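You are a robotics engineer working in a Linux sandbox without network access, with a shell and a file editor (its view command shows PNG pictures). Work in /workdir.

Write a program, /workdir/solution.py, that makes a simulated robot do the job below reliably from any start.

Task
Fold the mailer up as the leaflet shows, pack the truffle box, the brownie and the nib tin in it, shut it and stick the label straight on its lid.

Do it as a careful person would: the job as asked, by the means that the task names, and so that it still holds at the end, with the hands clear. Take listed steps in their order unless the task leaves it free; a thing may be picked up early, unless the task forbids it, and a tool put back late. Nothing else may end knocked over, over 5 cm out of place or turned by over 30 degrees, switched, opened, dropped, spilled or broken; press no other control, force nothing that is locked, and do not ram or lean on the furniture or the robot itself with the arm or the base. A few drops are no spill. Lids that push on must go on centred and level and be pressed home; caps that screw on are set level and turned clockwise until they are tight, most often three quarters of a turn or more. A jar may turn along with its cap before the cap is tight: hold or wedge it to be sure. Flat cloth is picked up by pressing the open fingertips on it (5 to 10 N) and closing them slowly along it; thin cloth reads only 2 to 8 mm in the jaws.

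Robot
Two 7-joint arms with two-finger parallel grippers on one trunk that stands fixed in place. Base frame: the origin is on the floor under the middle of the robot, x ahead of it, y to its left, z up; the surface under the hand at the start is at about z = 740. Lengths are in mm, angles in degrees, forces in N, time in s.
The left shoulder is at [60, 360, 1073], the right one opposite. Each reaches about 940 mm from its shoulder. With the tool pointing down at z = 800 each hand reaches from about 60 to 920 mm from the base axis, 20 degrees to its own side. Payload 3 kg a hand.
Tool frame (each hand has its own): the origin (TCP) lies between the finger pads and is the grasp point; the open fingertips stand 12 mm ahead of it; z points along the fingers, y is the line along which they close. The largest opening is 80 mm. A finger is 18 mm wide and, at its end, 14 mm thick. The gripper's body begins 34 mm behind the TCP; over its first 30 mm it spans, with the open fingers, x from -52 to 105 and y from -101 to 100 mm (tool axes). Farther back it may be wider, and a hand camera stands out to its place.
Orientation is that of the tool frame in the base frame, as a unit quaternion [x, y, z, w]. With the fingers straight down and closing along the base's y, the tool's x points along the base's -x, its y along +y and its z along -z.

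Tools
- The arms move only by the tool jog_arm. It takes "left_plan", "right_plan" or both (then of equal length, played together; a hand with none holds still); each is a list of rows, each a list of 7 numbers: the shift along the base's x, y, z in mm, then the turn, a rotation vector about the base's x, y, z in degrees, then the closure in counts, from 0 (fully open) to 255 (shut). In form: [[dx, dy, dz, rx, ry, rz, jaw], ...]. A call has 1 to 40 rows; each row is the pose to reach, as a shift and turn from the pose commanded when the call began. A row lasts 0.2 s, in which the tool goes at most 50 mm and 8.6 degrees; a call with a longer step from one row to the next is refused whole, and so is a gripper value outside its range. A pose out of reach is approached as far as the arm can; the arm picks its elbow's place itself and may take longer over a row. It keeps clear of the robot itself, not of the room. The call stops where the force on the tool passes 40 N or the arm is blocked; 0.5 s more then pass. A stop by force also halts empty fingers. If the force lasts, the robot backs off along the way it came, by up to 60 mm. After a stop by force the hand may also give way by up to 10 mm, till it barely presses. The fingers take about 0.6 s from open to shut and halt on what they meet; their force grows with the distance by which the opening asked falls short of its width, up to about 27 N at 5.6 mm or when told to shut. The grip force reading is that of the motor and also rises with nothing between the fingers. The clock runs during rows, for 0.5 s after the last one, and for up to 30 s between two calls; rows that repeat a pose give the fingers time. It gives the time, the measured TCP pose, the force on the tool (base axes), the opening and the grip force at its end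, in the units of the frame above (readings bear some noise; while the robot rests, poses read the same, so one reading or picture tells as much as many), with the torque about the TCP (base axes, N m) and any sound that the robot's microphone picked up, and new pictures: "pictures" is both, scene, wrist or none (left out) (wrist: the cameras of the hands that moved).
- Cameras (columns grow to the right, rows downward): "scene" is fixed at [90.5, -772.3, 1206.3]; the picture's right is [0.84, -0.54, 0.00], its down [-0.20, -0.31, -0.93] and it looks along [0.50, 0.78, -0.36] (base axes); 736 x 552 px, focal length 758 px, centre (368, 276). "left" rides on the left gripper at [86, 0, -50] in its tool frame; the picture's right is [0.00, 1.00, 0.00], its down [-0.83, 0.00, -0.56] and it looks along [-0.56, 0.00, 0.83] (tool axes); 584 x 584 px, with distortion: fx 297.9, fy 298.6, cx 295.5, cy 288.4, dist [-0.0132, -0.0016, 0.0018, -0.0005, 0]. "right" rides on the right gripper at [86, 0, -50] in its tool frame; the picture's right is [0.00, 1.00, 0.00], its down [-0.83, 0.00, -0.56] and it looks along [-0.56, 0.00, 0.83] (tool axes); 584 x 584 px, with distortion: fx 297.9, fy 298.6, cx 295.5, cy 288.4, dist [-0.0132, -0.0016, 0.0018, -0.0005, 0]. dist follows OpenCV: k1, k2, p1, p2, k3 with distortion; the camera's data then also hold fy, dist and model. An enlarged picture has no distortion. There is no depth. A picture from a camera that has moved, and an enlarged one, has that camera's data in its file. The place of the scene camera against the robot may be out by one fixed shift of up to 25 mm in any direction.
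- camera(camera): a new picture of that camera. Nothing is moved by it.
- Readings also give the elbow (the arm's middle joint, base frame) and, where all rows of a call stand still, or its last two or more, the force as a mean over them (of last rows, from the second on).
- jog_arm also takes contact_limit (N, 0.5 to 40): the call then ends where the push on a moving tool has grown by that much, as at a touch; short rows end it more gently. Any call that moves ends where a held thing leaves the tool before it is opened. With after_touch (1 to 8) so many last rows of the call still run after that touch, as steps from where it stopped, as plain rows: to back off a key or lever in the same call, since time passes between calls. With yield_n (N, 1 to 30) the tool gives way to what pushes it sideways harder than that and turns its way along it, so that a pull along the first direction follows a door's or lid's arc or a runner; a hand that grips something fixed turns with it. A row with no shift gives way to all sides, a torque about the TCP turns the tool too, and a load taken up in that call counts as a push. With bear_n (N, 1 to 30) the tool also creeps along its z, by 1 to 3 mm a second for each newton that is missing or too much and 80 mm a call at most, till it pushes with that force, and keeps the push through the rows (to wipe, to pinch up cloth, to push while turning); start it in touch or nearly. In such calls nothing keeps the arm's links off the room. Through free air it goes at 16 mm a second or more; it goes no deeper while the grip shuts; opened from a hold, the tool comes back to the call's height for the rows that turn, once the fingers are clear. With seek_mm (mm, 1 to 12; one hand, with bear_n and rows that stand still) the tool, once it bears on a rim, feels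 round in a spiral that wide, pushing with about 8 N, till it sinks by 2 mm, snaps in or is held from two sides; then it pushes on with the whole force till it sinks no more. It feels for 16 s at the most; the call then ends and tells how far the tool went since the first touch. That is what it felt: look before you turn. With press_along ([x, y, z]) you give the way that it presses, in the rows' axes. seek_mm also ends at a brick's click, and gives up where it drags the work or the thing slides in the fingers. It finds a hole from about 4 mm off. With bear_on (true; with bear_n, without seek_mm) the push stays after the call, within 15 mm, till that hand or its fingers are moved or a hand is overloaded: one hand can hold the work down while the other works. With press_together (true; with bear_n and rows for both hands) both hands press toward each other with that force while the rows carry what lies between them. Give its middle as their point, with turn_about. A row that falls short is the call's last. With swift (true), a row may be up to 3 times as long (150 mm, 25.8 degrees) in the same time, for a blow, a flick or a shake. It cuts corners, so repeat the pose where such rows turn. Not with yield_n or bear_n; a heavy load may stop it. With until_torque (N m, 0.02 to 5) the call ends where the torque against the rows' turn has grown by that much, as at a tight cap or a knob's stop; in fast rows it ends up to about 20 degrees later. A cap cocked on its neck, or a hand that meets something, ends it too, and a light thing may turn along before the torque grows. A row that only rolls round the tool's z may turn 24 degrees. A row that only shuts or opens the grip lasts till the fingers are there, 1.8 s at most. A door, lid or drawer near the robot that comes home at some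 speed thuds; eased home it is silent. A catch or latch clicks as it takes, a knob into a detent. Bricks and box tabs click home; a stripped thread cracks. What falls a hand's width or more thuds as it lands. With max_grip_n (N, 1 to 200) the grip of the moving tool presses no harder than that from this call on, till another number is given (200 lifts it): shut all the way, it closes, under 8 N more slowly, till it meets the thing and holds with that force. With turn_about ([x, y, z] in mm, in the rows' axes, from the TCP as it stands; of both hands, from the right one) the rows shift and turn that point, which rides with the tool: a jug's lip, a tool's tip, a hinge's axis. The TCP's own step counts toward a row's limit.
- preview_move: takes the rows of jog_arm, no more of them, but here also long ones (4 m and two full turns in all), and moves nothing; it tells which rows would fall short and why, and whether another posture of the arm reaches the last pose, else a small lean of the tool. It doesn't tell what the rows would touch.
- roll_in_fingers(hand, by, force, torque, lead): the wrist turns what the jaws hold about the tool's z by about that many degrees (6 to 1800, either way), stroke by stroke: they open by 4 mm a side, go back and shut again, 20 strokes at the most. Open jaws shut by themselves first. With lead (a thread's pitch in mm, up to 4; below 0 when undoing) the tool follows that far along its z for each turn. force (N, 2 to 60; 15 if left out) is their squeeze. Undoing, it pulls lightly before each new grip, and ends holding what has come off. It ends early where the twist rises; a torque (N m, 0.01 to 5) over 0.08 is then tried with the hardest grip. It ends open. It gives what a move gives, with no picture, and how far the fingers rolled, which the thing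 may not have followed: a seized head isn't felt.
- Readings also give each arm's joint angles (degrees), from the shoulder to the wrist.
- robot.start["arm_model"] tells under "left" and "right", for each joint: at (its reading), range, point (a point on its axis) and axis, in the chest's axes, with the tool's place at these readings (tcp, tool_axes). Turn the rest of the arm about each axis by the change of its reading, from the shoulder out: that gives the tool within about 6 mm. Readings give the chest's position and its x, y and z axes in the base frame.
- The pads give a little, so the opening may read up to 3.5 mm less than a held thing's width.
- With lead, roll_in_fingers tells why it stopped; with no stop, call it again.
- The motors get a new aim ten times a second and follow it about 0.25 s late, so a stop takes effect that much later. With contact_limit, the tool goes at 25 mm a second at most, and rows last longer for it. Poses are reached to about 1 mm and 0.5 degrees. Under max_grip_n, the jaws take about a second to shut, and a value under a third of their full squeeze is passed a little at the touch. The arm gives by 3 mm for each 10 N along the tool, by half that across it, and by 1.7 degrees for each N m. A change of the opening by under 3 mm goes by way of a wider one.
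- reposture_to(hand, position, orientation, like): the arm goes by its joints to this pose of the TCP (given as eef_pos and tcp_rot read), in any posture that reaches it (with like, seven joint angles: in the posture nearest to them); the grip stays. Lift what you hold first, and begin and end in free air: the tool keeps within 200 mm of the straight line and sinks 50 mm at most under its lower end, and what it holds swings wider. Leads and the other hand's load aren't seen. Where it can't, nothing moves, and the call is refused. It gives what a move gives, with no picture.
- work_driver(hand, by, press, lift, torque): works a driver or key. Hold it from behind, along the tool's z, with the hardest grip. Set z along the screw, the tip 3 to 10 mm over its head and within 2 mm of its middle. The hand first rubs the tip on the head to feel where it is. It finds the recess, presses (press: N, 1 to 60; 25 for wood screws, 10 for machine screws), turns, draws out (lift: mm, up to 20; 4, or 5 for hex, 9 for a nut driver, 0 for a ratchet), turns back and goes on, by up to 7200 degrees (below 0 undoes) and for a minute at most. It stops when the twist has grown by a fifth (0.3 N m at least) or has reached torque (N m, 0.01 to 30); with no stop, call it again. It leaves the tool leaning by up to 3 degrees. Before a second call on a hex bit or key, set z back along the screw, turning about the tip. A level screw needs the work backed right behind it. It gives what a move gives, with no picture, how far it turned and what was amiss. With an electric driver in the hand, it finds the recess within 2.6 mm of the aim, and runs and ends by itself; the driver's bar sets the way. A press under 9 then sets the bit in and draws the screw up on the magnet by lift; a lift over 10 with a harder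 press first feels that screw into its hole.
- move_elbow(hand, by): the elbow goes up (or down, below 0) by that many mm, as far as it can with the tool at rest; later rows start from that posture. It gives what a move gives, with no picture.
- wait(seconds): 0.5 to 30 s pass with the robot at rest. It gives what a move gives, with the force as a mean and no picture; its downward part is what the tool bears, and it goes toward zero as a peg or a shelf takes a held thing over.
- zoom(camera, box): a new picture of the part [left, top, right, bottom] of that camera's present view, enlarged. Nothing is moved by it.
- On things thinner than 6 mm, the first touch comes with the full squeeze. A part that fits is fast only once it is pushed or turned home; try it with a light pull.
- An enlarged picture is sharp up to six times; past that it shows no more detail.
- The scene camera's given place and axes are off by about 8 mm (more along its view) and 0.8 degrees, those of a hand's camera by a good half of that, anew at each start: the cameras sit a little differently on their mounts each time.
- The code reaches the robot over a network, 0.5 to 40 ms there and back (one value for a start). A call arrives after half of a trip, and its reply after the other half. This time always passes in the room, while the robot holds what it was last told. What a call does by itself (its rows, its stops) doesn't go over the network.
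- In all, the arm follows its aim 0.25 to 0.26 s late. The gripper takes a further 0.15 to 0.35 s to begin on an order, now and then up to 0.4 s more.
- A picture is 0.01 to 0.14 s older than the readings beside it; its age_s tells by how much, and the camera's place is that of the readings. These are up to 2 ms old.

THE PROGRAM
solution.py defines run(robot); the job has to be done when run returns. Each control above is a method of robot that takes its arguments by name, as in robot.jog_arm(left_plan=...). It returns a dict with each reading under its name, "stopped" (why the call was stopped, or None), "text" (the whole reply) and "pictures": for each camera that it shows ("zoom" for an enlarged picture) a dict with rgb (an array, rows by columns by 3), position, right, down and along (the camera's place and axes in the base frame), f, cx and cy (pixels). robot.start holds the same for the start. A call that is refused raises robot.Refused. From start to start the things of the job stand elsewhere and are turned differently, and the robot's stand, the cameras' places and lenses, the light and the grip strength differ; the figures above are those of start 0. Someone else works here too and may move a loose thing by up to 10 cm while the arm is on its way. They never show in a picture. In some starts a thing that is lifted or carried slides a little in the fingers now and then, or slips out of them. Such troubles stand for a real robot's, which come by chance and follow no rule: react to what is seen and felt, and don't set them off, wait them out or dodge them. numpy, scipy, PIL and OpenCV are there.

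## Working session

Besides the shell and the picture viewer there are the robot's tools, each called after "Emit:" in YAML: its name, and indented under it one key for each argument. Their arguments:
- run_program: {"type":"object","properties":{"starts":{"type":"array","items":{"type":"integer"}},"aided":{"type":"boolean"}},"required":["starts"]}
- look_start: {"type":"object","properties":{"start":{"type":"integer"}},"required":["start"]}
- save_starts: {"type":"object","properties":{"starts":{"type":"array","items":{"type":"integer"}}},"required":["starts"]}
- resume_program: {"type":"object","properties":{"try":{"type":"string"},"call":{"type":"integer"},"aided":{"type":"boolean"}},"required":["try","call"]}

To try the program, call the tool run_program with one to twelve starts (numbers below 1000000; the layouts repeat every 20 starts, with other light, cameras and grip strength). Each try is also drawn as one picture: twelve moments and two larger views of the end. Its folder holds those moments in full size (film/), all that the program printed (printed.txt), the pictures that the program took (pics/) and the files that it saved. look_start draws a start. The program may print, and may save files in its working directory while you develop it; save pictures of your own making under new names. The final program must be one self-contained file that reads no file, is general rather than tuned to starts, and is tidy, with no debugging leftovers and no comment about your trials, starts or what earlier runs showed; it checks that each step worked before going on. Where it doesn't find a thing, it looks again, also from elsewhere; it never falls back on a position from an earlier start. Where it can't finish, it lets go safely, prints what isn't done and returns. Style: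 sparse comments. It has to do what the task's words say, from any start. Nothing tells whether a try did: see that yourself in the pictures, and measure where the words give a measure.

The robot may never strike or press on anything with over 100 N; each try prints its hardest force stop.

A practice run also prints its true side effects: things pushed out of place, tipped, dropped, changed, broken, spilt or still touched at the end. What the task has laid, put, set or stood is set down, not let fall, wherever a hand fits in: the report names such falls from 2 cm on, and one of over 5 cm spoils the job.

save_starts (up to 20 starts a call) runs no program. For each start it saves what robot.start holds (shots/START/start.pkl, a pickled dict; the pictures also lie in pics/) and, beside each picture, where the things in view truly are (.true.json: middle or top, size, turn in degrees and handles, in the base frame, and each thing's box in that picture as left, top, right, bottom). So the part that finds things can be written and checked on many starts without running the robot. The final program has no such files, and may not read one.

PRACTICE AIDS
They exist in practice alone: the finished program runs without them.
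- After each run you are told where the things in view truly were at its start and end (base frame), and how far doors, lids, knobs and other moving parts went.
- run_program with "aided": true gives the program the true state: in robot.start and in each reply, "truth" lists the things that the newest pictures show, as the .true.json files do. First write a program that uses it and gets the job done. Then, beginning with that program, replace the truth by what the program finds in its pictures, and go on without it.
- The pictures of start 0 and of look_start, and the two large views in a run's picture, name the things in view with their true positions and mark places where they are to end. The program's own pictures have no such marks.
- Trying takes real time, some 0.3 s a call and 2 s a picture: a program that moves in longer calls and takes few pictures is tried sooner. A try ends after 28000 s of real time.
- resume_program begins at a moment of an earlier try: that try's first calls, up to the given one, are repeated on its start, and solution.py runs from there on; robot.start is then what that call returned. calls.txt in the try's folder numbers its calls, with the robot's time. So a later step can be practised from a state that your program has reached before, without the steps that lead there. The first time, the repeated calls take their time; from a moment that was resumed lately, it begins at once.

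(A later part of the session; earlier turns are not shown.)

```bash
cd /workdir; cat src/e_fold.py
```

```text
# ---------------------------------------------------------------- folding

class Crease:
    """A panel that lies along `outward` when flat and rises about a line through `point`."""

    def __init__(self, point, outward):
        self.point, self.outward = point, outward

    def along(self, angle):
        return self.outward * cos(angle) + UP * sin(angle)

    def at(self, angle, radius):
        return self.point + radius * self.along(angle)

    def push(self, angle, radius, R, width=0.):
        """The tool's place with its fingertips against the panel's outer face."""
        normal, corners = self.along(angle + 90), tip_corners(R, width) - TIP * R[:, 2]
        return tip_at(self.at(angle, radius) - normal * (1.5 + (corners @ normal).max()), R)


def side_view(hand, M, v=215, z=150):
    return at_ease(hand, M(0, v * SIDE[hand], z), M.R @ sideways(hand, 55))


def beside(b, hand, M, u, v=240, z=160, R=None):
    """A pose in the free air on the hand's own side of the mailer."""
    return at_ease(hand, M(u, v * SIDE[hand], z), b.aim[hand][1] if R is None else R)


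def between(first, last, step):
    return np.linspace(first, last, int(np.ceil(abs(last - first) / step)) + 1)


def square_up(b):
    """Slides the flat mailer to where both hands can work on it."""
    tools = [('left', (33, 0, 18), ry(48) @ DOWN), ('left', (0, 200, 15), sideways('left', 0, True)),
             ('right', (-125, 0, 13), DOWN), ('right', (235, -110, 15), rz(-10) @ sideways('right', 22)),
             ('right', (233, -142, 55), sideways('right', 42)), ('right', (228, -92, 35), sideways('right', 42))]
    goal = b.best_place(tools, (490, -10, 3))
    for stroke in range(8):
        M = b.box.frame
        slack = 1 + stroke / 4
        if np.linalg.norm(M.origin - goal.origin) < 9 * slack and abs(wrap(M.yaw - goal.yaw)) < 3 * slack:
            return
        slide(b, drag_path(b, M, goal))
    raise Failed('the mailer does not slide into place')


def drag_path(b, M, goal):
    """The poses of the next stroke, along a bow that keeps clear of the other things."""
    gaps, points, t = b.room(), b.footprint(), np.linspace(0, 1, 25)[:, None]

    def path(turn, bow, t):
        yaw = M.yaw + turn * t
        middle = M(50, 0, 0)[:2] * (1 - t) + goal(50, 0, 0)[:2] * t + 4 * t * (1 - t) * bow
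        return np.c_[middle - 50 * np.c_[cos(yaw), sin(yaw)], yaw]

    def cost(option):
        poses = path(*option, t)
        overhang = np.maximum(b.edge + 135 - poses[:, 0] - 50 * cos(poses[:, 2]), 0)
        return ((np.maximum(14 - gaps(points, poses), 0) ** 2 + overhang ** 2 / 4).mean()
                + (option[1] ** 2).sum() / 900 + abs(option[0]) / 4)

    turn = wrap(goal.yaw - M.yaw)
    turn, bow = min(((a, vec(x, y)) for a in (turn, turn - 360 * np.sign(turn))
                     for x in steps(105, 15) for y in steps(105, 15)), key=cost)
    return path(turn, bow, t / np.ceil(abs(turn) / 64 + 1e-6))


def slide(b, poses):
    frames = [Frame(*pose) for pose in poses]
    middle, gaps = frames[len(frames) // 2], b.room()
    lean = {h: middle.R.T @ ry(12) @ rx(-14 * s) @ DOWN for h, s in SIDE.items()}
    spots = [vec(u, v * s, 0) for s in (1, -1) for u, v in
             ((87, 122), (-85, 105), (-85, 30), (170, 30), (170, 100), (0, 110), (0, 180), (140, 60), (87, 50))]

    def cost(hand, spot):
        x = np.array([F(*spot)[0] for F in frames])
        gap = gaps(HAND_POINTS @ lean[hand].T + spot + 15 * UP, poses).min()
        return max(20 - gap, 0) + max(max(b.edge + 25, 310) - x.min(), 0) + max(x.max() - 690, 0)

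    costs = {h: [cost(h, spot) for spot in spots] for h in SIDE}
    pairs = [(costs['left'][i] + costs['right'][k] + np.linalg.norm(p + q - (90, 0, 0)) / 20
              - 60 * (middle.R @ (p - q))[1] / np.linalg.norm(p - q), i, k)
             for i, p in enumerate(spots) for k, q in enumerate(spots) if 235 < np.linalg.norm(p - q) < 310]
    spot = {h: spots[i] for h, i in zip(SIDE, min(pairs)[1:])}

    def at(hand, F, gap):
        R = F.R @ lean[hand]
        return over_table(tip_at(F(*spot[hand]), R), R, 0, gap), R, 0

    b.both({h: [at(h, frames[0], 160)] for h in SIDE}, rest=1)
    if np.linalg.norm(b.look(*SIDE).origin - frames[0].origin) > 15:
        return
    b.both({h: [at(h, frames[0], 60), (*at(h, frames[0], 6), 25)] for h in SIDE})
    b.both({h: [(None,)] for h in SIDE}, rest=4, bear_n=7.5, press_along=[0, 0, -1])
    sunk = {h: b.aim[h][0][2] - at(h, frames[0], 0)[0][2] for h in SIDE}
    length = max(sum(np.linalg.norm(F(*spot[h]) - G(*spot[h])) for F, G in zip(frames, frames[1:])) for h in SIDE)
    order = np.linspace(0, len(poses) - 1, int(length / 11) + 3)[1:]
    track = [Frame(*(np.interp(k, range(len(poses)), column) for column in poses.T)) for k in order]
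    try:
        b.play({h: [at(h, F, sunk[h]) for F in track + track[-1:]] for h in SIDE})
    except Failed as trouble:
        print(f'The slide was cut short: {trouble}')
    end = min(track, key=lambda F: sum(np.linalg.norm(at(h, F, 0)[0] - b.pose(h)[0]) for h in SIDE))
    b.box.state[:3] = *end.origin[:2], end.yaw
    b.both({h: [(*at(h, end, 40), 20), at(h, end, 160)] for h in SIDE}, rest=1)
    b.look(*SIDE, rough=True)


def lift_front(b, M):
    """Both fingertips push on the front edge and climb in turn, each while the other holds it up."""
    hand, inward, opening = 'right', M.R[:, 0], 39
    half = opening / 2 + 14

    def pose(origin, u1, z1, u2, z2, lean=0):
        R = M.R @ rz(-np.degrees((u1 - u2) / 2 / half)) @ rx(np.degrees((z1 - z2) / 2 / half)) @ ry(-lean) @ DOWN
        return origin + inward * (u1 + u2) / 2 + UP * (z1 + z2) / 2 - R @ vec(-8.8, 0, TIP), R, opening

    def level(angle, lean):
        return (60 * (1 - cos(angle)) + 7 * sin(lean), 60 * sin(angle) - 7) * 2 + (lean,)

    last = (0, 0, -3.5, 0)
    p, R, _ = pose(M(-121.5, 0, .4), *last)
    b.skim(hand, p, R, opening)
    if not (b.feel(hand, inward, 14) and b.bear(hand, 8, 2, inward)):
        return False
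    b.box.state[:2] += ((b.pose(hand)[0] - p) @ inward - 4.5) * inward[:2]
    for rows in ([(0, 3.5, -3, 0), (.4, 7, -3, 0), (.4, 7, .4, 0), (-3, 7, .4, 0)], [(-1.5, 7, 1.6, 7), level(20, 6)],
                 [level(26, 13), level(32, 20)], [level(40, 24), level(48, 28)], [level(56, 28), level(64, 28)]):
        origin, last = b.aim[hand][0] - pose(0, *last)[0], rows[-1]
        if not b.play({hand: [pose(origin, *row) for row in rows + rows[-1:]]},
                      bear_n=8 if last[1] < 42 else 6, press_along=list(inward)):
            return False
        if last[1] < 42 and np.linalg.norm(b.force(hand)) < 1.8:
            return False
    return True


def fold_front(b):
    box, M = b.box, b.box.frame
    b.both({'left': [(M(60, 150, 150), M.R @ ry(30) @ DOWN, 80)],
            'right': [(*at_ease('right', M(-120, -130, 150), M.R @ DOWN), 39)]})
    for _ in range(6):
        b.both({'left': [(M(33, 0, 110), M.R @ ry(48) @ DOWN)], 'right': [(M(-145, 0, 90), M.R @ DOWN)]}, rest=1)
        M = b.look(*SIDE)
        b.hold_down('left', M(33, 0, 0), M.R @ ry(48) @ DOWN, pull=-.3 * M.R[:, 0])
        M = b.look('right', slack=2)
        if box['front'] > 25:
            wall, R = Crease(M(-56.5, 0, 1.5), -M.R[:, 0]), M.R @ ry(-28) @ DOWN
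            b.go('right', (M(-145, 0, 40), R, 39), (wall.push(box['front'] - 12, 55, R, 39),), step=15)
            break
        if lift_front(b, M):
            box.expect('front', 52, 14)
            M = b.look('right', slack=.3)
            if box['front'] > 35:
                break
        box.expect('front', 8, 10)
        b.go('right', (b.pose('right')[0] + M.R @ vec(-15, 0, 15),))
        b.let_go('left', 30)
    else:
        raise Failed('the front wall does not come up')
    wall, R = Crease(M(-56.5, 0, 1.5), -M.R[:, 0]), M.R @ ry(-28) @ DOWN
    arc = between(min(box['front'] + 15, 70), 140, 8)
    box.expect('front', 75, 12)
    b.go('right', *[(wall.push(a, np.interp(a, [70, 94], [55, 48]), R, 39), R) for a in arc], rest=10)
    b.go('right', *[(wall.push(a, 48, R, 39),) for a in between(126, 62, 16)],
         (M(-125, 0, 62),), (M(-135, 0, 90),), at_ease('right', M(-110, -140, 150), M.R @ DOWN))
    b.let_go('left', 60)


def lift_edge(b, crease, R, angle, stages):
    """Friction on the right fingertips carries the lid's edge up along its arc."""
    hand, radius, corners = 'right', 159, tip_corners(R)
    low = corners[corners[:, 2] < corners[:, 2].min() + .5]
    low = low[low @ crease.outward < (low @ crease.outward).min() + .5].mean(0)
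    p = crease.at(angle, radius) + 6 * crease.outward - low
    p[2] = max(TABLE + .6 - low[2], p[2] - 14)
    b.skim(hand, p, R, 0)
    if not (b.feel(hand, -crease.outward, 16) and b.bear(hand, stages[0][1], 2, -crease.outward)):
        return False
    for goal, push in stages:
        if goal < angle + 3:
            continue
        p, rise = b.aim[hand][0], crease.at(goal, radius) - crease.at(angle, radius)
        borne = b.play({hand: [(p + rise * k, R, 0) for k in (.5, 1, 1)]},
                       bear_n=push, press_along=list(-crease.along((goal + angle) / 2)))
        angle = goal
        if not borne or b.force(hand) @ crease.along(angle) < 1.8:
            return False
    return True


def lid_rise(box):
    return box['back'] + .62 * box['lid']


def raise_lid(b):
    """A first lift leaves the lid's edge a little off the table, where a second one gets a better hold."""
    box, M, hand = b.box, b.box.frame, 'right'
    tool = rz(-10) @ sideways(hand, 22)
    b.both({hand: [(*beside(b, hand, M, -40, z=200), 0), (M(170, -200, 170), M.R @ tool)],
            'left': [(M(-12, 35, 120), M.R @ ry(-12) @ DOWN, 80)]}, rest=1)
    M = b.look(*SIDE)
    for _ in range(7):
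        angle = lid_rise(box)
        if angle > 17:
            return
        if not b.holding('left'):
            b.hold_down('left', M(-12, 35, 0), M.R @ ry(-12) @ DOWN, pull=.1 * M.R[:, 0])
        back, R = Crease(M(56.5, -105, 1.5), M.R[:, 0]), M.R @ tool
        b.go(hand, (M(240, -120, 90), R))
        if angle < 2.5:
            lift_edge(b, back, R, 0, [(4, 8), (9, 8), (15, 7), (22, 6), (29, 5), (35, 5)])
            box.expect('back', 5, 4)
        elif lift_edge(b, back, R, angle, [(12, 5), (22, 5), (34, 4), (46, 4), (56, 4)]):
            offset = b.aim[hand][0] - back.at(56, 159)
            b.go(hand, *[(offset + back.at(a, 159),) for a in (62, 68, 74)], rest=10)
            b.go(hand, *[(offset + back.at(a, 159),) for a in (66, 58, 50, 43)])
            box.expect('back', 25, 10)
        else:
            box.expect('back', 12, 10)
        b.go(hand, (b.aim[hand][0] + M.R @ vec(14, -5, 8),), (b.aim[hand][0] + M.R @ vec(20, -50, 30),),
             (M(170, -200, 170),), rest=1)
        box.expect('lid', 0, 2)
        M = b.look(hand, slack=3)
    raise Failed('the lid does not come up')


def fold_back(b):
    """Takes the back wall far past upright, so that it springs back to about upright."""
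    box, M, hand = b.box, b.box.frame, 'right'
    if b.holding('left'):
        b.let_go('left', 120)
    b.both({'left': [(*beside(b, 'left', M, -20, 200, 130, M.R @ sideways('left', 0, True)), 76)],
            hand: [(M(170, -200, 170), M.R @ sideways(hand, 42), 0)]}, step=30, rest=1)
    M = b.look(*SIDE)
    b.hold_down('left', M(0, 200, 0), M.R @ sideways('left', 0, True), 76)
    R, Q = M.R @ sideways(hand, 42), M.R @ rz(-10) @ ry(28) @ DOWN
    corner = min(tip_corners(R), key=lambda c: c @ M.R @ vec(1, 0, 1))

    def under(a):
        u, z = (165 * cos(a) + 1.5 / sin(a), 165 * sin(a) - 24) if a < 90 else (
            141 * cos(a) + 1.5 * sin(a), 141 * sin(a) - 1.5 * cos(a))
        return M(56.5 + u, -83, 1.5 + z) - corner, R

    def on(a, radius, k=1.):
        S = join(split(R, hand) * (1 - k) + split(Q, hand) * k)
        return Crease(M(56.5, min(-80 + 80 * k, -52), 1.5), M.R[:, 0]).push(a, radius, S), S

    first = np.clip(lid_rise(box) - 7, 11, 22)
    p = under(first)[0]
    b.go(hand, (p + M.R @ vec(8, -70, 45), R), (p + M.R @ vec(8, -50, 20),), (p,), step=25)
    box.expect('back', 86, 16)
    b.go(hand, *[under(a) for a in between(first + 6, 126, 7)])
    b.go(hand, *[on(127 + 7 * k, 140 - 15 * k, k) for k in np.linspace(0, 1, 15)[1:]])
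    b.go(hand, *[on(a, radius) for a, radius in ((135, 105), (136, 85), (137, 68), (138, 58), (139, 48))])
    b.go(hand, *[on(a, 48) for a in np.linspace(143, 159, 5)], rest=1)
    b.call('wait', seconds=6)
    b.go(hand, on(140, 49), on(125, 54), (M(62, -52, 110), Q), (M(95, -60, 175), M.R @ rz(-10) @ ry(10) @ DOWN),
         (M(95, -200, 200),), beside(b, hand, M, 40, 260, 200, M.R @ DOWN), step=25)
    b.let_go('left', 40)
    box.expect('front', box['front'], 6)
    for side in SIDE:
        box.expect(f'{side} back ear', -10, 9)
    b.both({hand: [side_view(hand, M, 240, 170)], 'left': [beside(b, 'left', M, 0, 215, 150)]}, rest=1)
    b.look(*SIDE)
    if box['back'] < 72:
        raise Failed('the back wall does not stay up')


def wall_grip(hand, M, up=0.):
    return M(-56.5, 66 * SIDE[hand], 47 + up), M.R @ sideways(hand, 18, True)


def take_hold(b, hand, goal):
    """One hand pinches the front wall, sets the mailer at the goal and presses it on the table."""
    box, M, s, other = b.box, b.box.frame, SIDE[hand], OTHER[hand]
    R = wall_grip(hand, M)[1]
    turned = bool(abs(split(b.aim[hand][1], hand)[3] - split(R, hand)[3]) > 30)
    b.both({hand: [(*beside(b, hand, M, -60, R=R), 50)] * turned + [(M(-56, 84 * s, 130), R, 50)],
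            other: [beside(b, other, M, -40), (*side_view(other, M), 36)]}, rest=1)
    M = b.look(*SIDE)
    p, R = wall_grip(hand, M)
    sag = M.R[:, 0] * np.clip(-36 * cos(box['front']), -16, 0)
    b.go(hand, (M(-56.5, 75 * s, 90) + sag, R), (p + sag / 2,), (p, None, 0), rest=3)
    if b.width(hand) < 1:
        raise Failed('the front wall was missed')
    box.expect('front', 90, 1.5)
    b.go(other, side_view(other, M), rest=1)
    M = b.look(other)
    carry(b, hand, M, goal, side_view(other, goal))
    b.press(hand, 13)
    return b.look(other)


def carry(b, hand, M, goal, escort):
    n = int(max(np.linalg.norm(goal.origin - M.origin) / 15, abs(goal.yaw - M.yaw) / 3)) + 1
    path = b.rows(hand, [wall_grip(hand, M, 3)])
    path += [(*wall_grip(hand, Frame(*(M.origin + (goal.origin - M.origin) * k)[:2], M.yaw + wrap(goal.yaw - M.yaw) * k), 3), 0)
             for k in np.linspace(0, 1, n + 1)[1:]]
    b.box.state[:3] = *goal.origin[:2], goal.yaw
    b.play({hand: path + [(*wall_grip(hand, goal), 0)] * 2, OTHER[hand]: b.rows(OTHER[hand], [escort], 17)})


def release(b, hand):
    b.go(hand, (b.pose(hand)[0], None, 44), rest=2)
    b.shift(hand, 85 * UP)


def squeeze_flap(b, hand, spot, R, behind, dwell):
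    """Sweeps a flap round its crease and flattens it on its panel; spot(d, r) is d ahead of the panel, r out."""
    def at(ahead, out, width=36):
        return tip_at(spot(ahead - width / 2 - 7, out), R), R, width

    for _ in range(3):
        b.go(hand, at(-behind, 72), at(-behind, 33))
        b.go(hand, at(0, 33), at(14, 27), at(24, 13), at(26, 0), at(21, -14), step=8, rest=1)
        b.go(hand, (*at(11, -14, 5)[:2], 0, 3), rest=dwell)
        doubled = 3.2 < b.width(hand) < 12
        b.go(hand, (*at(25, -14), 4), rest=1)
        b.go(hand, at(25, 55), at(15, 72), step=15)
        if doubled:
            return
    raise Failed('a flap does not fold')


def ear_tool(hand, end):
    """At the back the hand is rolled a little, so that its camera stays behind the lid's wing."""
    R = sideways(hand, 65)
    return rotmat(9 * (end > 0) * np.cross(R[:, 0], (1, 0, 0))) @ R


def fold_ears(b, hand, M):
    s = SIDE[hand]
    for wall, end in (('front', -1), ('back', 1)):
        ear, R = f'{hand} {wall} ear', M.R @ ear_tool(hand, end)
        if ear in b.done:
            continue
        if b.aim[hand][0][2] > TABLE + 70:
            b.go(hand, (tip_at(M(end * 100, 175 * s, 90), R), R, 36))
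        b.box.expect(ear, 45, 22)
        squeeze_flap(b, hand, lambda d, r: M(end * (59.5 - d), (94.7 + r) * s, 32 + end), R, 28 + 4 * end, 5 + 3 * end)
        b.box.expect(ear, 90, 3)
        b.box.expect('back', b.box['back'], 5)
        b.done.add(ear)
    if b.aim[hand][0][2] < TABLE + 70:
        b.go(hand, (b.aim[hand][0] + M.R @ vec(-30, 0, 50), M.R @ sideways(hand, 60)))


def raise_flap(b, hand):
    """The holding hand rocks the mailer so that a finger gets under the side flap."""
    box, M, s, other = b.box, b.box.frame, SIDE[hand], OTHER[hand]
    far = 99.5 if f'{other} wall' in b.done else 226

    def at(v, z):
        R = M.R @ sideways(hand, 45)
        return tip_at(M(-36, v * s, z), R), R, 0

    def rocked(height):
        (p, R), pivot = wall_grip(other, M), M(0, -far * s, 0)
        Q = M.R @ rx(s * np.degrees(height / (226 + far))) @ M.R.T
        return pivot + Q @ (p - pivot) + 2 * UP, Q @ R

    b.go(hand, at(225, 90), at(247, 70), rest=1)
    M = b.look(hand, slack=3)
    b.go(hand, at(247, 14))
    b.go(other, rocked(56), step=8, turn=2.5, rest=1)
    b.go(hand, at(211, 14), step=15)
    box.expect(f'{hand} outer', 30, 14)
    b.play({other: b.rows(other, [rocked(0)], 6, 2), hand: b.rows(hand, [at(205, 20)], 2)})
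    b.press(other, 13)
    arc = [at(98 + 108 * cos(a) + 6 * sin(a), 108 * sin(a)) for a in range(22, 83, 10)]
    b.go(hand, *arc)
    b.go(hand, *arc[-2:1:-1], at(215, 75), at(225, 130), rest=1)
    for hinge in ('top', 'inner'):
        box.expect(f'{hand} {hinge}', 1.5, 2)
    b.look(hand, slack=3)
    if box[f'{hand} outer'] < 22:
        raise Failed('the side flap does not come up')


def roll_wall(b, hand, M):
    """With the jaws across the wall, one finger stands the flap up and rolls it over the ears."""
    s, R = SIDE[hand], M.R @ DOWN

    def at(v, z):
        return M(-6, (v + 38) * s, z + TIP), R, 48

    b.go(hand, at(220, 130), at(212, 62))
    b.go(hand, at(195, 64), at(165, 86), at(135, 98), at(100, 102), step=12)
    b.go(hand, *[at(98.5 - 48 * sin(a), 66 + 40 * cos(a)) for a in range(15, 91, 15)], step=12)
    b.go(hand, at(43, 50), at(43, 23), step=8)


def seat_tabs(b, hand, M):
    """The jaws bring the tabs over their slots and the palm presses them home."""
    s, clicks = SIDE[hand], b.clicks

    def at(width, z=23):
        return M(-6, (np.clip(97 + width / 4, 99.7, 104) - max(width + 1, 9.6) / 2) * s, z + TIP), M.R @ DOWN, width

    b.go(hand, at(34), at(34), at(22), at(22), at(12), at(0), rest=5)
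    for _ in range(3):
        b.bear(hand, 12, 5, max_grip_n=5)
        for grip in (4, 3, 2):
            b.bear(hand, 24, 6, max_grip_n=grip)
            if b.clicks >= clicks + 2:
                break
        b.sync(hand)
        b.go(hand, (None, None, 15), rest=2, max_grip_n=200)
        b.sync(hand)
        b.bear(hand, 24, 6)
        seated = b.clicks >= clicks + 2
        if seated:
            break
        b.go(hand, at(15, 22), at(15, 22), at(0, 22), rest=5)
    b.go(hand, at(19, 40), at(19, 120), beside(b, hand, M, -30, 220, 150), step=25)
    if not seated:
        raise Failed('the tabs do not click into their slots')


def fold_side(b, hand):
    box, s, other = b.box, SIDE[hand], OTHER[hand]
    tools = [(other, (-56.5, -v * s, z), sideways(other, 18, True)) for v, z in ((66, 47), (84, 130))]
    tools += [(hand, (u, v * s, 37), ear_tool(hand, u))
              for u, v in ((-108, 178), (-108, 139), (-58, 92), (116, 178), (116, 139), (85, 125), (58, 92))]
    tools += [(hand, (-36, v * s, z), sideways(hand, 45)) for v, z in ((255, 23), (220, 23), (234, 130))]
    tools += [(hand, (-6, v * s, z), DOWN) for v, z in ((250, 74), (258, 142), (82, 30))]
    fold_ears(b, hand, take_hold(b, other, b.best_place(tools, (480, -30 * s, 0))))
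    if box[f'{hand} outer'] < 22:
        raise_flap(b, hand)
    roll_wall(b, hand, box.frame)
    seat_tabs(b, hand, box.frame)
    for hinge in ('outer', 'top', 'inner'):
        box.expect(f'{hand} {hinge}', 90, .5)
    box.expect('back', 90, 2)
    box.expect('lid', box['lid'], 5)
    b.done.add(f'{hand} wall')
    if f'{other} wall' in b.done:
        goal = packing_place(b)
        carry(b, other, box.frame, goal, beside(b, hand, goal, -30, 250))
    release(b, other)
```

```bash
cd /workdir; cat src/f_pack.py src/g_main.py src/z_debug.py
```

```text
# ---------------------------------------------------------------- packing, shutting, labelling

# width, how high the fingertips stay over the thing's foot, its place across the box, grip force, opening asked
PACKING = {'brownie': (34, 8, 1, 6, 28.5), 'truffle box': (40, 22, 46, 7, 0), 'nib tin': (45, 10, -45, 8, 0)}


def packing_place(b):
    tools = [(h, (u, v * s, z), sideways(h, lean)) for h, s in SIDE.items() for u, v, z, lean in
             ((-5, 107, 73, 84), (-5, 187, 100, 84), (116, 162, 92, 78), (116, 128, 92, 78), (58, 90, 92, 78))]
    return b.best_place(tools, (470, 10, 0), [(u, v, t.state[:2], 150) for t in b.goods for u, v in ((56, 138), (-56, 98))])


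def spot_thing(b, thing, hand='left'):
    """Hovers over a thing until it is seen there, and follows it if it has been moved."""
    round_ = thing.name == 'nib tin'
    for _ in range(4):
        F = Frame(*thing.state[:2], 0 if round_ else wrap(thing['yaw'] + 20, 180) - 20)
        b.go(hand, (F(-10, 0, 140), F.R @ DOWN, 80), rest=1)
        view = b.view(hand)
        thing.slack[:] = 10, 10, 0 if round_ else 10, 0, 0
        if thing.fit([view], (20, 14, 8, 5, 3, 3))[0] > .4 and np.linalg.norm(thing.state[:2] - F.origin[:2]) < 20:
            return Frame(*thing.state[:2], 0 if round_ else F.yaw + wrap(thing['yaw'] - F.yaw, 180))
        b.shift(hand, 130 * UP, rest=1)
        b.find(thing, [view, b.view(hand)], share=.3)
        on_board = np.all(np.abs(b.board.frame.local(thing.frame.origin))[:2] < (130, 70))
        thing.expect('z', 12 * on_board, 0)
    raise Failed(f'the {thing.name} is not seen clearly')


def pack(b, thing):
    hand, M = 'left', b.box.frame
    width, grip, v, force, asked = PACKING[thing.name]

    def lane(p):
        u, across, _ = M.local(p)
        return [beside(b, hand, M, -45, 265, 130, M.R @ DOWN), beside(b, hand, M, u, max(across, 265), 135, M.R @ DOWN)]

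    b.both({hand: lane(thing.frame.origin), 'right': [(*side_view('right', M, 275, 170), 80)]})
    F = spot_thing(b, thing)
    p = F(-5, 0, thing['z'] + grip + TIP)
    b.go(hand, (p + 45 * UP, F.R @ DOWN, width + 24), (p, None, None, 12), rest=1)
    b.go(hand, (None, None, width + 4), rest=1)
    b.go(hand, (None, None, asked), rest=7, max_grip_n=force)
    if abs(b.width(hand) - width + 3) > 7:
        raise Failed(f'the {thing.name} was missed')
    held = vec(-5, 0, grip + TIP)
    b.go(hand, (p + 15 * UP, None, None, 8), (F(-5, 0, 135),), *lane(p)[::-1],
         (M(-30, v, 125),), step=30, rest=1)
    M = b.look('right')
    p, R = b.pose(hand)
    thing.state[:] = *(p - M.R @ held)[:2], M.yaw, p[2] - held[2] - TABLE, 0
    thing.slack[:] = 5, 5, 2 * (thing.name != 'nib tin'), 4, 6
    if b.width(hand) < width - 10 or b.readings['left_grip_force'] < 1.5:
        raise Failed(f'the {thing.name} slipped out')
    if thing.fit([b.view(hand), b.view('right')], (20, 12, 8, 5, 3))[0] > .35:
        held = (p - thing.frame(0, 0, thing['z'])) @ M.R
    u, z = np.clip(4 + held[0], -14, -1), max(4 + held[2], 19.5 + TIP, (22.5 + TIP) * (thing.name != 'brownie'))
    b.go(hand, (M(u, v, 105), M.R @ DOWN), (M(u, v, z + 8), None, None, 15), (M(u, v, z), None, None, 3), rest=1)
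    b.go(hand, (None, None, width + 7), rest=3, max_grip_n=200)
    b.go(hand, (M(u, v, 95),), (M(-30, v, 135),), step=25, rest=1)
    thing.state[:] = *M(u - held[0], v, 0)[:2], M.yaw, 3, 0
    b.go(hand, beside(b, hand, M, -45, 200, 135))


def hold_rim(b, hand, M):
    s, R = SIDE[hand], M.R @ sideways(hand, 84)
    corner = R @ vec(-8.8, 0, TIP)
    b.go(hand, (M(-5, 175 * s, 100) - corner, R, 56), (M(-5, 135 * s, 73) - corner,),
         (M(-5, 95.5 * s, 69) - corner, None, None, 12))
    b.press(hand, 20)


def leave_rim(b, hand, M):
    p = b.pose(hand)[0]
    b.go(hand, (p + M.R @ vec(0, 2 * SIDE[hand], 16), None, None, 8), (p + M.R @ vec(0, 90 * SIDE[hand], 30),), step=25)


def fold_wing(b, hand, M):
    wing = f'{hand} wing'
    if wing not in b.done:
        squeeze_flap(b, hand, lambda d, r: M(56.5 - d, (87 + r * (.88 if r > 0 else 1)) * SIDE[hand], 89),
                     M.R @ sideways(hand, 78), 30, 5)
        b.box.expect(wing, 94, 3)
        b.done.add(wing)


def lid_way(lean):
    return vec(-sin(lean), 0, cos(lean))


def tuck_crease(lean):
    return vec(56.5, 0, 62.5) + 109.5 * lid_way(lean)


def fold_tuck(b, M):
    box, hand = b.box, 'right'

    def at(lean, fold, v=70, width=0):
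        Q = ry(-lean - fold)
        return M(*(tuck_crease(lean) + Q @ vec(0, -v, 41 + (v - 70) * .2))), M.R @ Q @ sideways(hand, 77), width

    box.expect('lid', box['lid'], 5)
    b.go(hand, (M(20, -210, 170),), at(box['back'] + box['lid'] - 90, box['tuck'], 160, 50), rest=1)
    b.look(hand, slack=1.5)
    lean, fold = box['back'] + box['lid'] - 90, box['tuck']
    b.go(hand, at(lean, fold, 70, 50), step=20)
    b.go(hand, at(lean, fold), rest=3)
    if b.width(hand) < 1:
        raise Failed('the tuck flap was missed')
    box.expect('tuck', 59, 12)
    b.go(hand, *[at(lean - a / 10, a) for a in between(fold + 5, 114, 4.7)], rest=1)
    b.call('wait', seconds=5)
    b.go(hand, *[at(lean - (a - 60) / 6, a) for a in between(114, 62, 7)])
    b.go(hand, at(lean, 62, 70, 22), rest=2)
    b.go(hand, at(lean, 62, 160, 22), (M(40, -220, 170), M.R @ sideways(hand, 70)), step=25, rest=1)
    b.look(hand, slack=1.5)
    if box['tuck'] < 45:
        raise Failed('the tuck flap does not stay bent')


def close_lid(b, M):
    """One finger rides behind the lid and one on the tuck flap, which they steer in behind the front wall."""
    hand, R = 'right', M.R @ sideways('right', 0, True)

    def behind(lean, back, width=56):
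        p = tuck_crease(lean) - back * lid_way(lean) + 1.5 * lid_way(lean - 90)
        return M(*(p + vec(-width / 2, -20, TIP))), R, width

    def roof(lean, fold):
        span = vec(-56, 0, 0) - 1.5 * (lid_way(lean + fold - 90) - lid_way(lean - 90))
        return behind(lean, np.linalg.solve(np.c_[lid_way(lean), lid_way(lean + fold)][::2], span[::2])[0])

    b.go(hand, (*beside(b, hand, M, 20, 250, 200, M.R @ sideways(hand, 30)), 80), beside(b, hand, M, 30, 230, 260, R),
         (behind(-12, 8, 80)[0] + 75 * UP,))
    b.box.expect('lid', 50, 25)
    b.go(hand, *[behind(a, np.interp(a, [10, 50], [8, 14]), 80) for a in range(-12, 51, 4)], step=20)
    b.go(hand, *[behind(50, 14, width) for width in (74, 68, 62, 56, 56)])
    marks = np.array([(50, 56), (51, 75), (52, 90), (54, 105), (55, 114), (60, 114), (67, 109)])
    for first, last in zip(marks, marks[1:]):
        b.go(hand, *[roof(*mark) for mark in np.linspace(first, last, int((np.abs(last - first) / (2, 4)).max()) + 2)[1:]])
    b.go(hand, *[behind(*mark) for mark in ((69, 50), (71, 42), (74, 34), (78, 28), (82, 25))])
    b.go(hand, *[behind(a, 24) for a in (84, 86, 88)])
    b.press(hand, 10)
    pressed = M.local(b.pose(hand)[0])[2]
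    b.call('wait', seconds=3)
    b.go(hand, (b.aim[hand][0] + 20 * UP, None, None, 8), (M(-10, -40, 190),))
    return pressed


def shut(b):
    box, M = b.box, b.box.frame
    b.both({h: [beside(b, h, M, -40), (*side_view(h, M), 56)] for h in SIDE}, rest=1)
    M = b.look(*SIDE)
    if 'left wing' not in b.done:
        hold_rim(b, 'right', M)
        fold_wing(b, 'left', M)
    hold_rim(b, 'left', M)
    if 'right' in b.pressing:
        leave_rim(b, 'right', M)
    if box['tuck'] < 45:
        fold_tuck(b, M)
    if 'right wing' not in b.done:
        b.go('right', (M(70, -190, 105),))
        fold_wing(b, 'right', box.frame)
    close_lid(b, box.frame)
    leave_rim(b, 'left', M)
    b.go('left', side_view('left', M), rest=1)
    box.expect('lid', 90, 20)
    box.expect('tuck', 89, 3)
    b.look(*SIDE)
    if box['lid'] + box['back'] < 175:
        raise Failed('the lid does not stay shut')


def peel_label(b):
    label, hand = b.label, 'right'
    for _ in range(4):
        L = label.frame
        b.go(hand, (vec(*b.aim[hand][0][:2], TABLE + 200),), (L(0, 0, 190), L.R @ DOWN, 80), rest=1)
        view = b.view(hand)
        if label.fit([view], (20, 14, 8, 5, 3, 3))[0] > .6 and np.linalg.norm(label.frame.origin - L.origin) < 20:
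            break
        b.shift(hand, 110 * UP, rest=1)
        views = [view, b.view(hand)]
        b.find(label, views, b.leaflet)
        place_feeder(b, views)
    else:
        raise Failed('the label is not seen clearly')
    L = label.frame
    b.go(hand, (L(-60, -120, 150), L.R @ rx(30) @ DOWN), (L(-42, -70, 98), L.R @ LABEL_TOOL, 26), (L(-37, -48, 87),))
    b.go(hand, (L(*LABEL_GRIP),), step=5, rest=1)
    b.go(hand, (None, None, 0), rest=4)
    b.go(hand, (L(-40, -24, 93),), (L(-110, -21, 103),), step=6)
    b.go(hand, (L(-130, -20, 160),))


LABEL_TOOL = rz(-12) @ rx(54) @ DOWN
LABEL_GRIP = (-33, -27, 80)


def stick_label(b):
    """The right hand lays the label's far corner on the lid, where a left finger pins it before the jaws open."""
    M = b.box.frame
    tool = rz(-30) @ sideways('left', 24, True)
    b.go('left', (M(24, 150, 160), M.R @ tool, 0))
    peel_label(b)
    M = b.look('left')
    corners = tip_corners(M.R @ tool)
    corner = corners[corners[:, 2] < corners[:, 2].min() + .5].mean(0)

    def finger(z, v=-4):
        return M(24, v, 63 + z) - corner, M.R @ tool, 0

    def carrier(z):
        return M(*(vec(40, 8, 63.5 + z) + rz(-12) @ rx(-36) @ rz(12) @ vec(-73, -55, 0))), M.R @ LABEL_TOOL

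    b.both({'right': [carrier(70), carrier(14)], 'left': [finger(40, 60)]}, rest=1)
    b.both({'right': [carrier(0)], 'left': [finger(14)]}, step=5, rest=1)
    b.go('left', finger(3), step=3, rest=1)
    b.both({'right': [(None, None, 16), (None, None, 28), (carrier(-2)[0], None, 38)],
            'left': [finger(0), finger(-2)]}, step=1.5, rest=2)
    b.bear('left', 8, 5)
    b.shift('right', M.R @ vec(0, -35, 3), step=4)
    b.go('right', (b.aim['right'][0] + M.R @ vec(-20, -90, 80),), side_view('right', M, 260, 170))
    b.let_go('left', 60)
    b.done.add('label')


def smooth_label(b):
    label, M = b.label, b.box.frame
    b.both({'left': [(M(20, 0, 170), M.R @ DOWN, 22)], 'right': [side_view('right', M, 275, 170)]}, rest=1)
    M = b.look(*SIDE)
    label.colour, label.state[:], label.slack[:] = pale, (*M(0, -20, 0)[:2], M.yaw, 62, 0), (8, 8, 5, 1.5, 2)
    views = [b.view(h) for h in SIDE]
    label.scan(label.scorer(views), x=steps(12, 4), y=steps(12, 4), yaw=steps(10, 5))
    if label.fit(views)[0] < .35:
        raise Failed('the label is not seen on the lid')
    L = label.frame
    for u in (29, 10, -10, -29):
        b.go('left', (L(u, 0, 72 + TIP), L.R @ DOWN), (L(u, 0, 65.5 + u / 30 + TIP), None, None, 6))
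        b.bear('left', 5, 6)
        b.go('left', (b.pose('left')[0] + 10 * UP,))
    b.go('left', (M(0, 60, 200),), beside(b, 'left', M, -20, 230, 220))
    if abs(wrap(L.yaw - M.yaw, 180)) > 6:
        print('The label sits askew.')


# ---------------------------------------------------------------- the job

def clear_hands(b):
    """Opens the jaws a little, backs out along the fingers and rises."""
    for hand in SIDE:
        p, R = b.aim[hand] = b.pose(hand)
        if p[2] > TABLE + 240:
            continue
        try:
            b.go(hand, (None, None, min(b.width(hand) + 14, 80)), rest=2, max_grip_n=200)
            b.go(hand, (p + 8 * UP - 15 * R[:, 2], None, None, 6), (p + 20 * UP - 90 * R[:, 2],), step=20)
            b.go(hand, (vec(*b.aim[hand][0][:2], TABLE + 250),))
        except (Failed, b.robot.Refused) as trouble:
            print(f'The {hand} hand could not back out: {trouble}')


def stages(b):
    return [('find the things', lambda: survey(b)),
            ('square up the mailer', lambda: square_up(b)),
            ('fold the front wall', lambda: fold_front(b)),
            ('raise the lid', lambda: raise_lid(b)),
            ('fold the back wall', lambda: fold_back(b)),
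            ('fold the left side', lambda: fold_side(b, 'left')),
            ('fold the right side', lambda: fold_side(b, 'right')),
            *((f'pack the {thing.name}', lambda thing=thing: pack(b, thing)) for thing in b.goods),
            ('shut the mailer', lambda: shut(b)),
            ('stick the label on', lambda: 'label' in b.done or stick_label(b)),
            ('press the label down', lambda: smooth_label(b))]


def run(robot):
    b = Job(robot)
    work(b, stages(b))


def work(b, todo):
    while todo:
        what, stage = todo[0]
        for _ in range(3):
            try:
                stage()
                break
            except (Failed, b.robot.Refused) as trouble:
                print(f'Trouble while trying to {what}: {trouble}')
                clear_hands(b)
        else:
            print('Not done: ' + ', '.join(what for what, _ in todo) + '.')
            return
        todo.pop(0)
    print('Done.')


import sys, pickle, builtins, time
np.set_printoptions(precision=1, suppress=True, linewidth=220)
_log = open('log.txt', 'w'); _said = {}; _truth = {}; _n = [0]
def print(*a): builtins.print(*a, file=_log, flush=True)
NAMES = {'front': 'front wall', 'back': 'back wall', 'lid': 'lid', 'tuck': 'tuck flap', **{f'{s} {a}': f'{s} {c}' for s in SIDE for a, c in (('front ear', 'front ear'), ('back ear', 'back ear'), ('wing', 'lid wing'), ('outer', 'outer wall'), ('top', 'wall top'), ('inner', 'inner wall'))}}
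def _short(k): return ''.join(w[0] for w in k.split()[:-1]) + k.split()[-1][:3].title()
def _where():
    f = sys._getframe(2)
    while f.f_code.co_name in ('call', '_call', 'play', 'both', 'go', 'bear', 'press', 'shift', 'skim', 'feel', 'hold_down', 'let_go', 'view', '<listcomp>', '_look', 'look', '_fit', '_view'): f = f.f_back
    return f'{f.f_code.co_name}+{f.f_lineno - f.f_code.co_firstlineno}'
def _take(r):
    for t in r.get('truth') or (): _truth[t['name']] = t
_call0 = Arms.call
def _call(b, name, **k):
    r = _call0(b, name, **k); _n[0] += 1; _take(r)
    if name == 'camera': return r
    t = f"[{_n[0]}] {_where()}" + ('' if name == 'jog_arm' else ' ' + name)
    for h in SIDE:
        f = b.force(h)
        if h + '_plan' in k: t += f" {h[0]}" + (f"F={f.round().astype(int)}" if np.linalg.norm(f) > 2.5 else '') + (f" w={b.width(h):.1f}" if k[h + '_plan'][-1][6] > 160 and b.width(h) > .5 else '')
    for key, n in NAMES.items():
        a = _truth.get('mailer ' + n, {}).get('now')
        if a is not None and abs(a - _said.get(key, 0)) > 2.9: t += f' {_short(key)}={a:.0f}'; _said[key] = a
    for n in ('mailer', 'small beech board', 'label feeder', 'mailer leaflet', 'brownie', 'truffle box', 'nib tin', 'label'):
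        m = _truth.get(n)
        if m:
            p = vec(*m['centre'], wrap(m['yaw'] + 90), m['tilt'])
            if n in _said and np.abs(p - _said[n]).max() > 2.5: t += f" {n.split()[-1][:5]}{p.astype(int)}"; _said[n] = p
            _said.setdefault(n, p)
    t += ''.join(' ~' + l for l in r['text'].split('\n') if 'heard' in l)
    if r.get('stopped'): t += ' !!STOP ' + r['stopped'][:110] + ''.join(f" {b.pose(h)[0].round()} {np.round(b.readings[h + '_joint angles'])}" for h in SIDE if h + '_plan' in k)
    print(re.sub(r'\[ +', '[', re.sub(' +', ' ', t))); return r
Arms.call = _call
_arrive0 = Arms.arrive
def _arrive(b, h, p, R, borne):
    q, Q = b.pose(h)
    if not borne and (np.linalg.norm(q - p) > 9 or np.linalg.norm(rotvec(Q @ R.T)) > 4) and np.linalg.norm(b.force(h)) < 12: print('  !!SHORT', h, p.round(), (q - p).round(), rotvec(Q @ R.T).round(), np.round(b.readings[h + '_joint angles']))
    _arrive0(b, h, p, R, borne)
Arms.arrive = _arrive
_view0 = Arms.view; _views = []
def _view(b, h):
    v = _view0(b, h); _views.append(v); v.n = _n[0]; return v
Arms.view = _view
_fit0 = Thing.fit
def _fit(t, views, *a):
    before = t.state.copy(), t.slack.copy(); r = _fit0(t, views, *a)
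    m = _truth.get({'board': 'small beech board', 'leaflet': 'x'}.get(t.name, t.name)); s = f'   fit {t.name} {_where()} {r[0]:.2f}/{r[1]} {t.state[:3].round()}'
    if m:
        e = t.state[:3] - vec(*m['centre'][:2], m['yaw'] + 90); e[2] = wrap(e[2], 360 if t.name == 'mailer' else 180) * (t.name != 'nib tin'); s += f' err{e}' + ' !!ERR' * int(np.abs(e).max() > 3.2)
        if t.slack[3]: s += f" z{t['z'] + TABLE - m['foot_top_z'][0]:.1f} tilt{t['tilt']:.0f}/{m['tilt']}"
    for key, n in NAMES.items() if t.name == 'mailer' else ():
        a = _truth.get('mailer ' + n, {}).get('now')
        if a is not None and (abs(a - t[key]) > 4 or t.slack[t.index[key]] >= 10): s += f' {_short(key)}={t[key]:.0f}/{a:.0f}'
    print(re.sub(r'\[ +', '[', re.sub(' +', ' ', s)))
    for v in views[-2:] if len(views) < 3 else ():
        im = np.uint8(np.clip(v.rgb[..., ::-1], 0, 255)).copy(); im[v.free == 0] //= 2; k = v.draw(t.solids()); im[cv2.dilate(k, np.ones((3, 3))) > k] = 0, 255, 0
        cv2.imwrite(f'o{v.n:03d}_{v.hand[0]}_{t.name[:3]}.jpg', im)
    pickle.dump(dict(name=t.name, before=before, after=t.state, truth=_truth, views=[{**{k: x for k, x in v.__dict__.items() if k != 'tones'}, 'rgb': cv2.imencode('.png', np.uint8(np.clip(v.rgb, 0, 255)))[1], 'free': cv2.imencode('.png', v.free)[1]} for v in views]), open(f'f{_n[0]:03d}_{t.name[:3]}.pkl', 'wb')) if len(views) < 3 or t.name == 'mailer' else 0
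    return r
Thing.fit = _fit
_best0 = Job.best_place
def _best(b, tools, fav, shun=()):
    F = _best0(b, tools, fav, shun); pose = vec(*F.origin[:2], F.yaw)[None]; g = b.room(not shun); r = [stretch(h, F(*p), F.R @ R[:, 2]) for h, p, R in tools]
    print('   place', pose[0].round().astype(int), 'edge', round(b.edge), 'card', int(g(b.footprint(), pose)[0]), 'hand', min((int(g(HAND_POINTS @ R.T + vec(*p), pose)[0]), i) for i, (h, p, R) in enumerate(tools)), 'reach', int(min(r)), int(max(r)), *(['shun', min(int(np.linalg.norm(F(u, v, 0)[:2] - s) - l) for u, v, s, l in shun)] if shun else [])); return F
Job.best_place = _best
def run(robot):
    b = Job(robot); _take(robot.start); todo = []
    def logged(what, stage):
        def go():
            print(f"=== {what} call {_n[0]} t={b.readings['clock']:.0f}")
            pickle.dump({k: v for k, v in b.__dict__.items() if k not in ('robot', 'readings', 'box', 'leaflet', 'board', 'label', 'feeder', 'goods')} | {'things': [(t.state, t.slack) for t in (b.box, b.leaflet, b.board, b.label, b.feeder, *b.goods)], 'clock': b.readings['clock'], 'what': what, 'n': _n[0]}, open(f's{_n[0]:03d}.pkl', 'wb'))
            return stage()
        return what, go
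    todo = [logged(*s) for s in stages(b)][:OPT.get('stop', 99)]
    for d in RESUME:
        if abs(d['clock'] - robot.start['clock']) < 40 and np.linalg.norm(d['aim']['left'][0] - robot.start['left_eef_pos']) < 15:
            for t, (s, k) in zip((b.box, b.leaflet, b.board, b.label, b.feeder, *b.goods), d.pop('things')): t.state, t.slack = s, k
            todo = todo[[w for w, _ in todo].index(d['what']):]; _n[0] = d['n']; b.__dict__.update(d); break
    try: work(b, todo)
    finally:
        M = _truth.get('mailer')
        if M:
            F = Frame(*M['centre'][:2], M['yaw'] + 90)
            print('END', f"t={b.readings['clock']:.0f}", *(f"{n[:3]}{F.local(vec(*_truth[n]['centre'])).round().astype(int)}{wrap(_truth[n]['yaw'] - M['yaw'], 180):.0f}" for n in ('brownie', 'truffle box', 'nib tin', 'label') if n in _truth), *(f"{_short(k)}={_truth['mailer ' + NAMES[k]]['now']:.0f}" for k in ('lid', 'tuck', 'left inner', 'right inner') if 'mailer ' + NAMES[k] in _truth))
```

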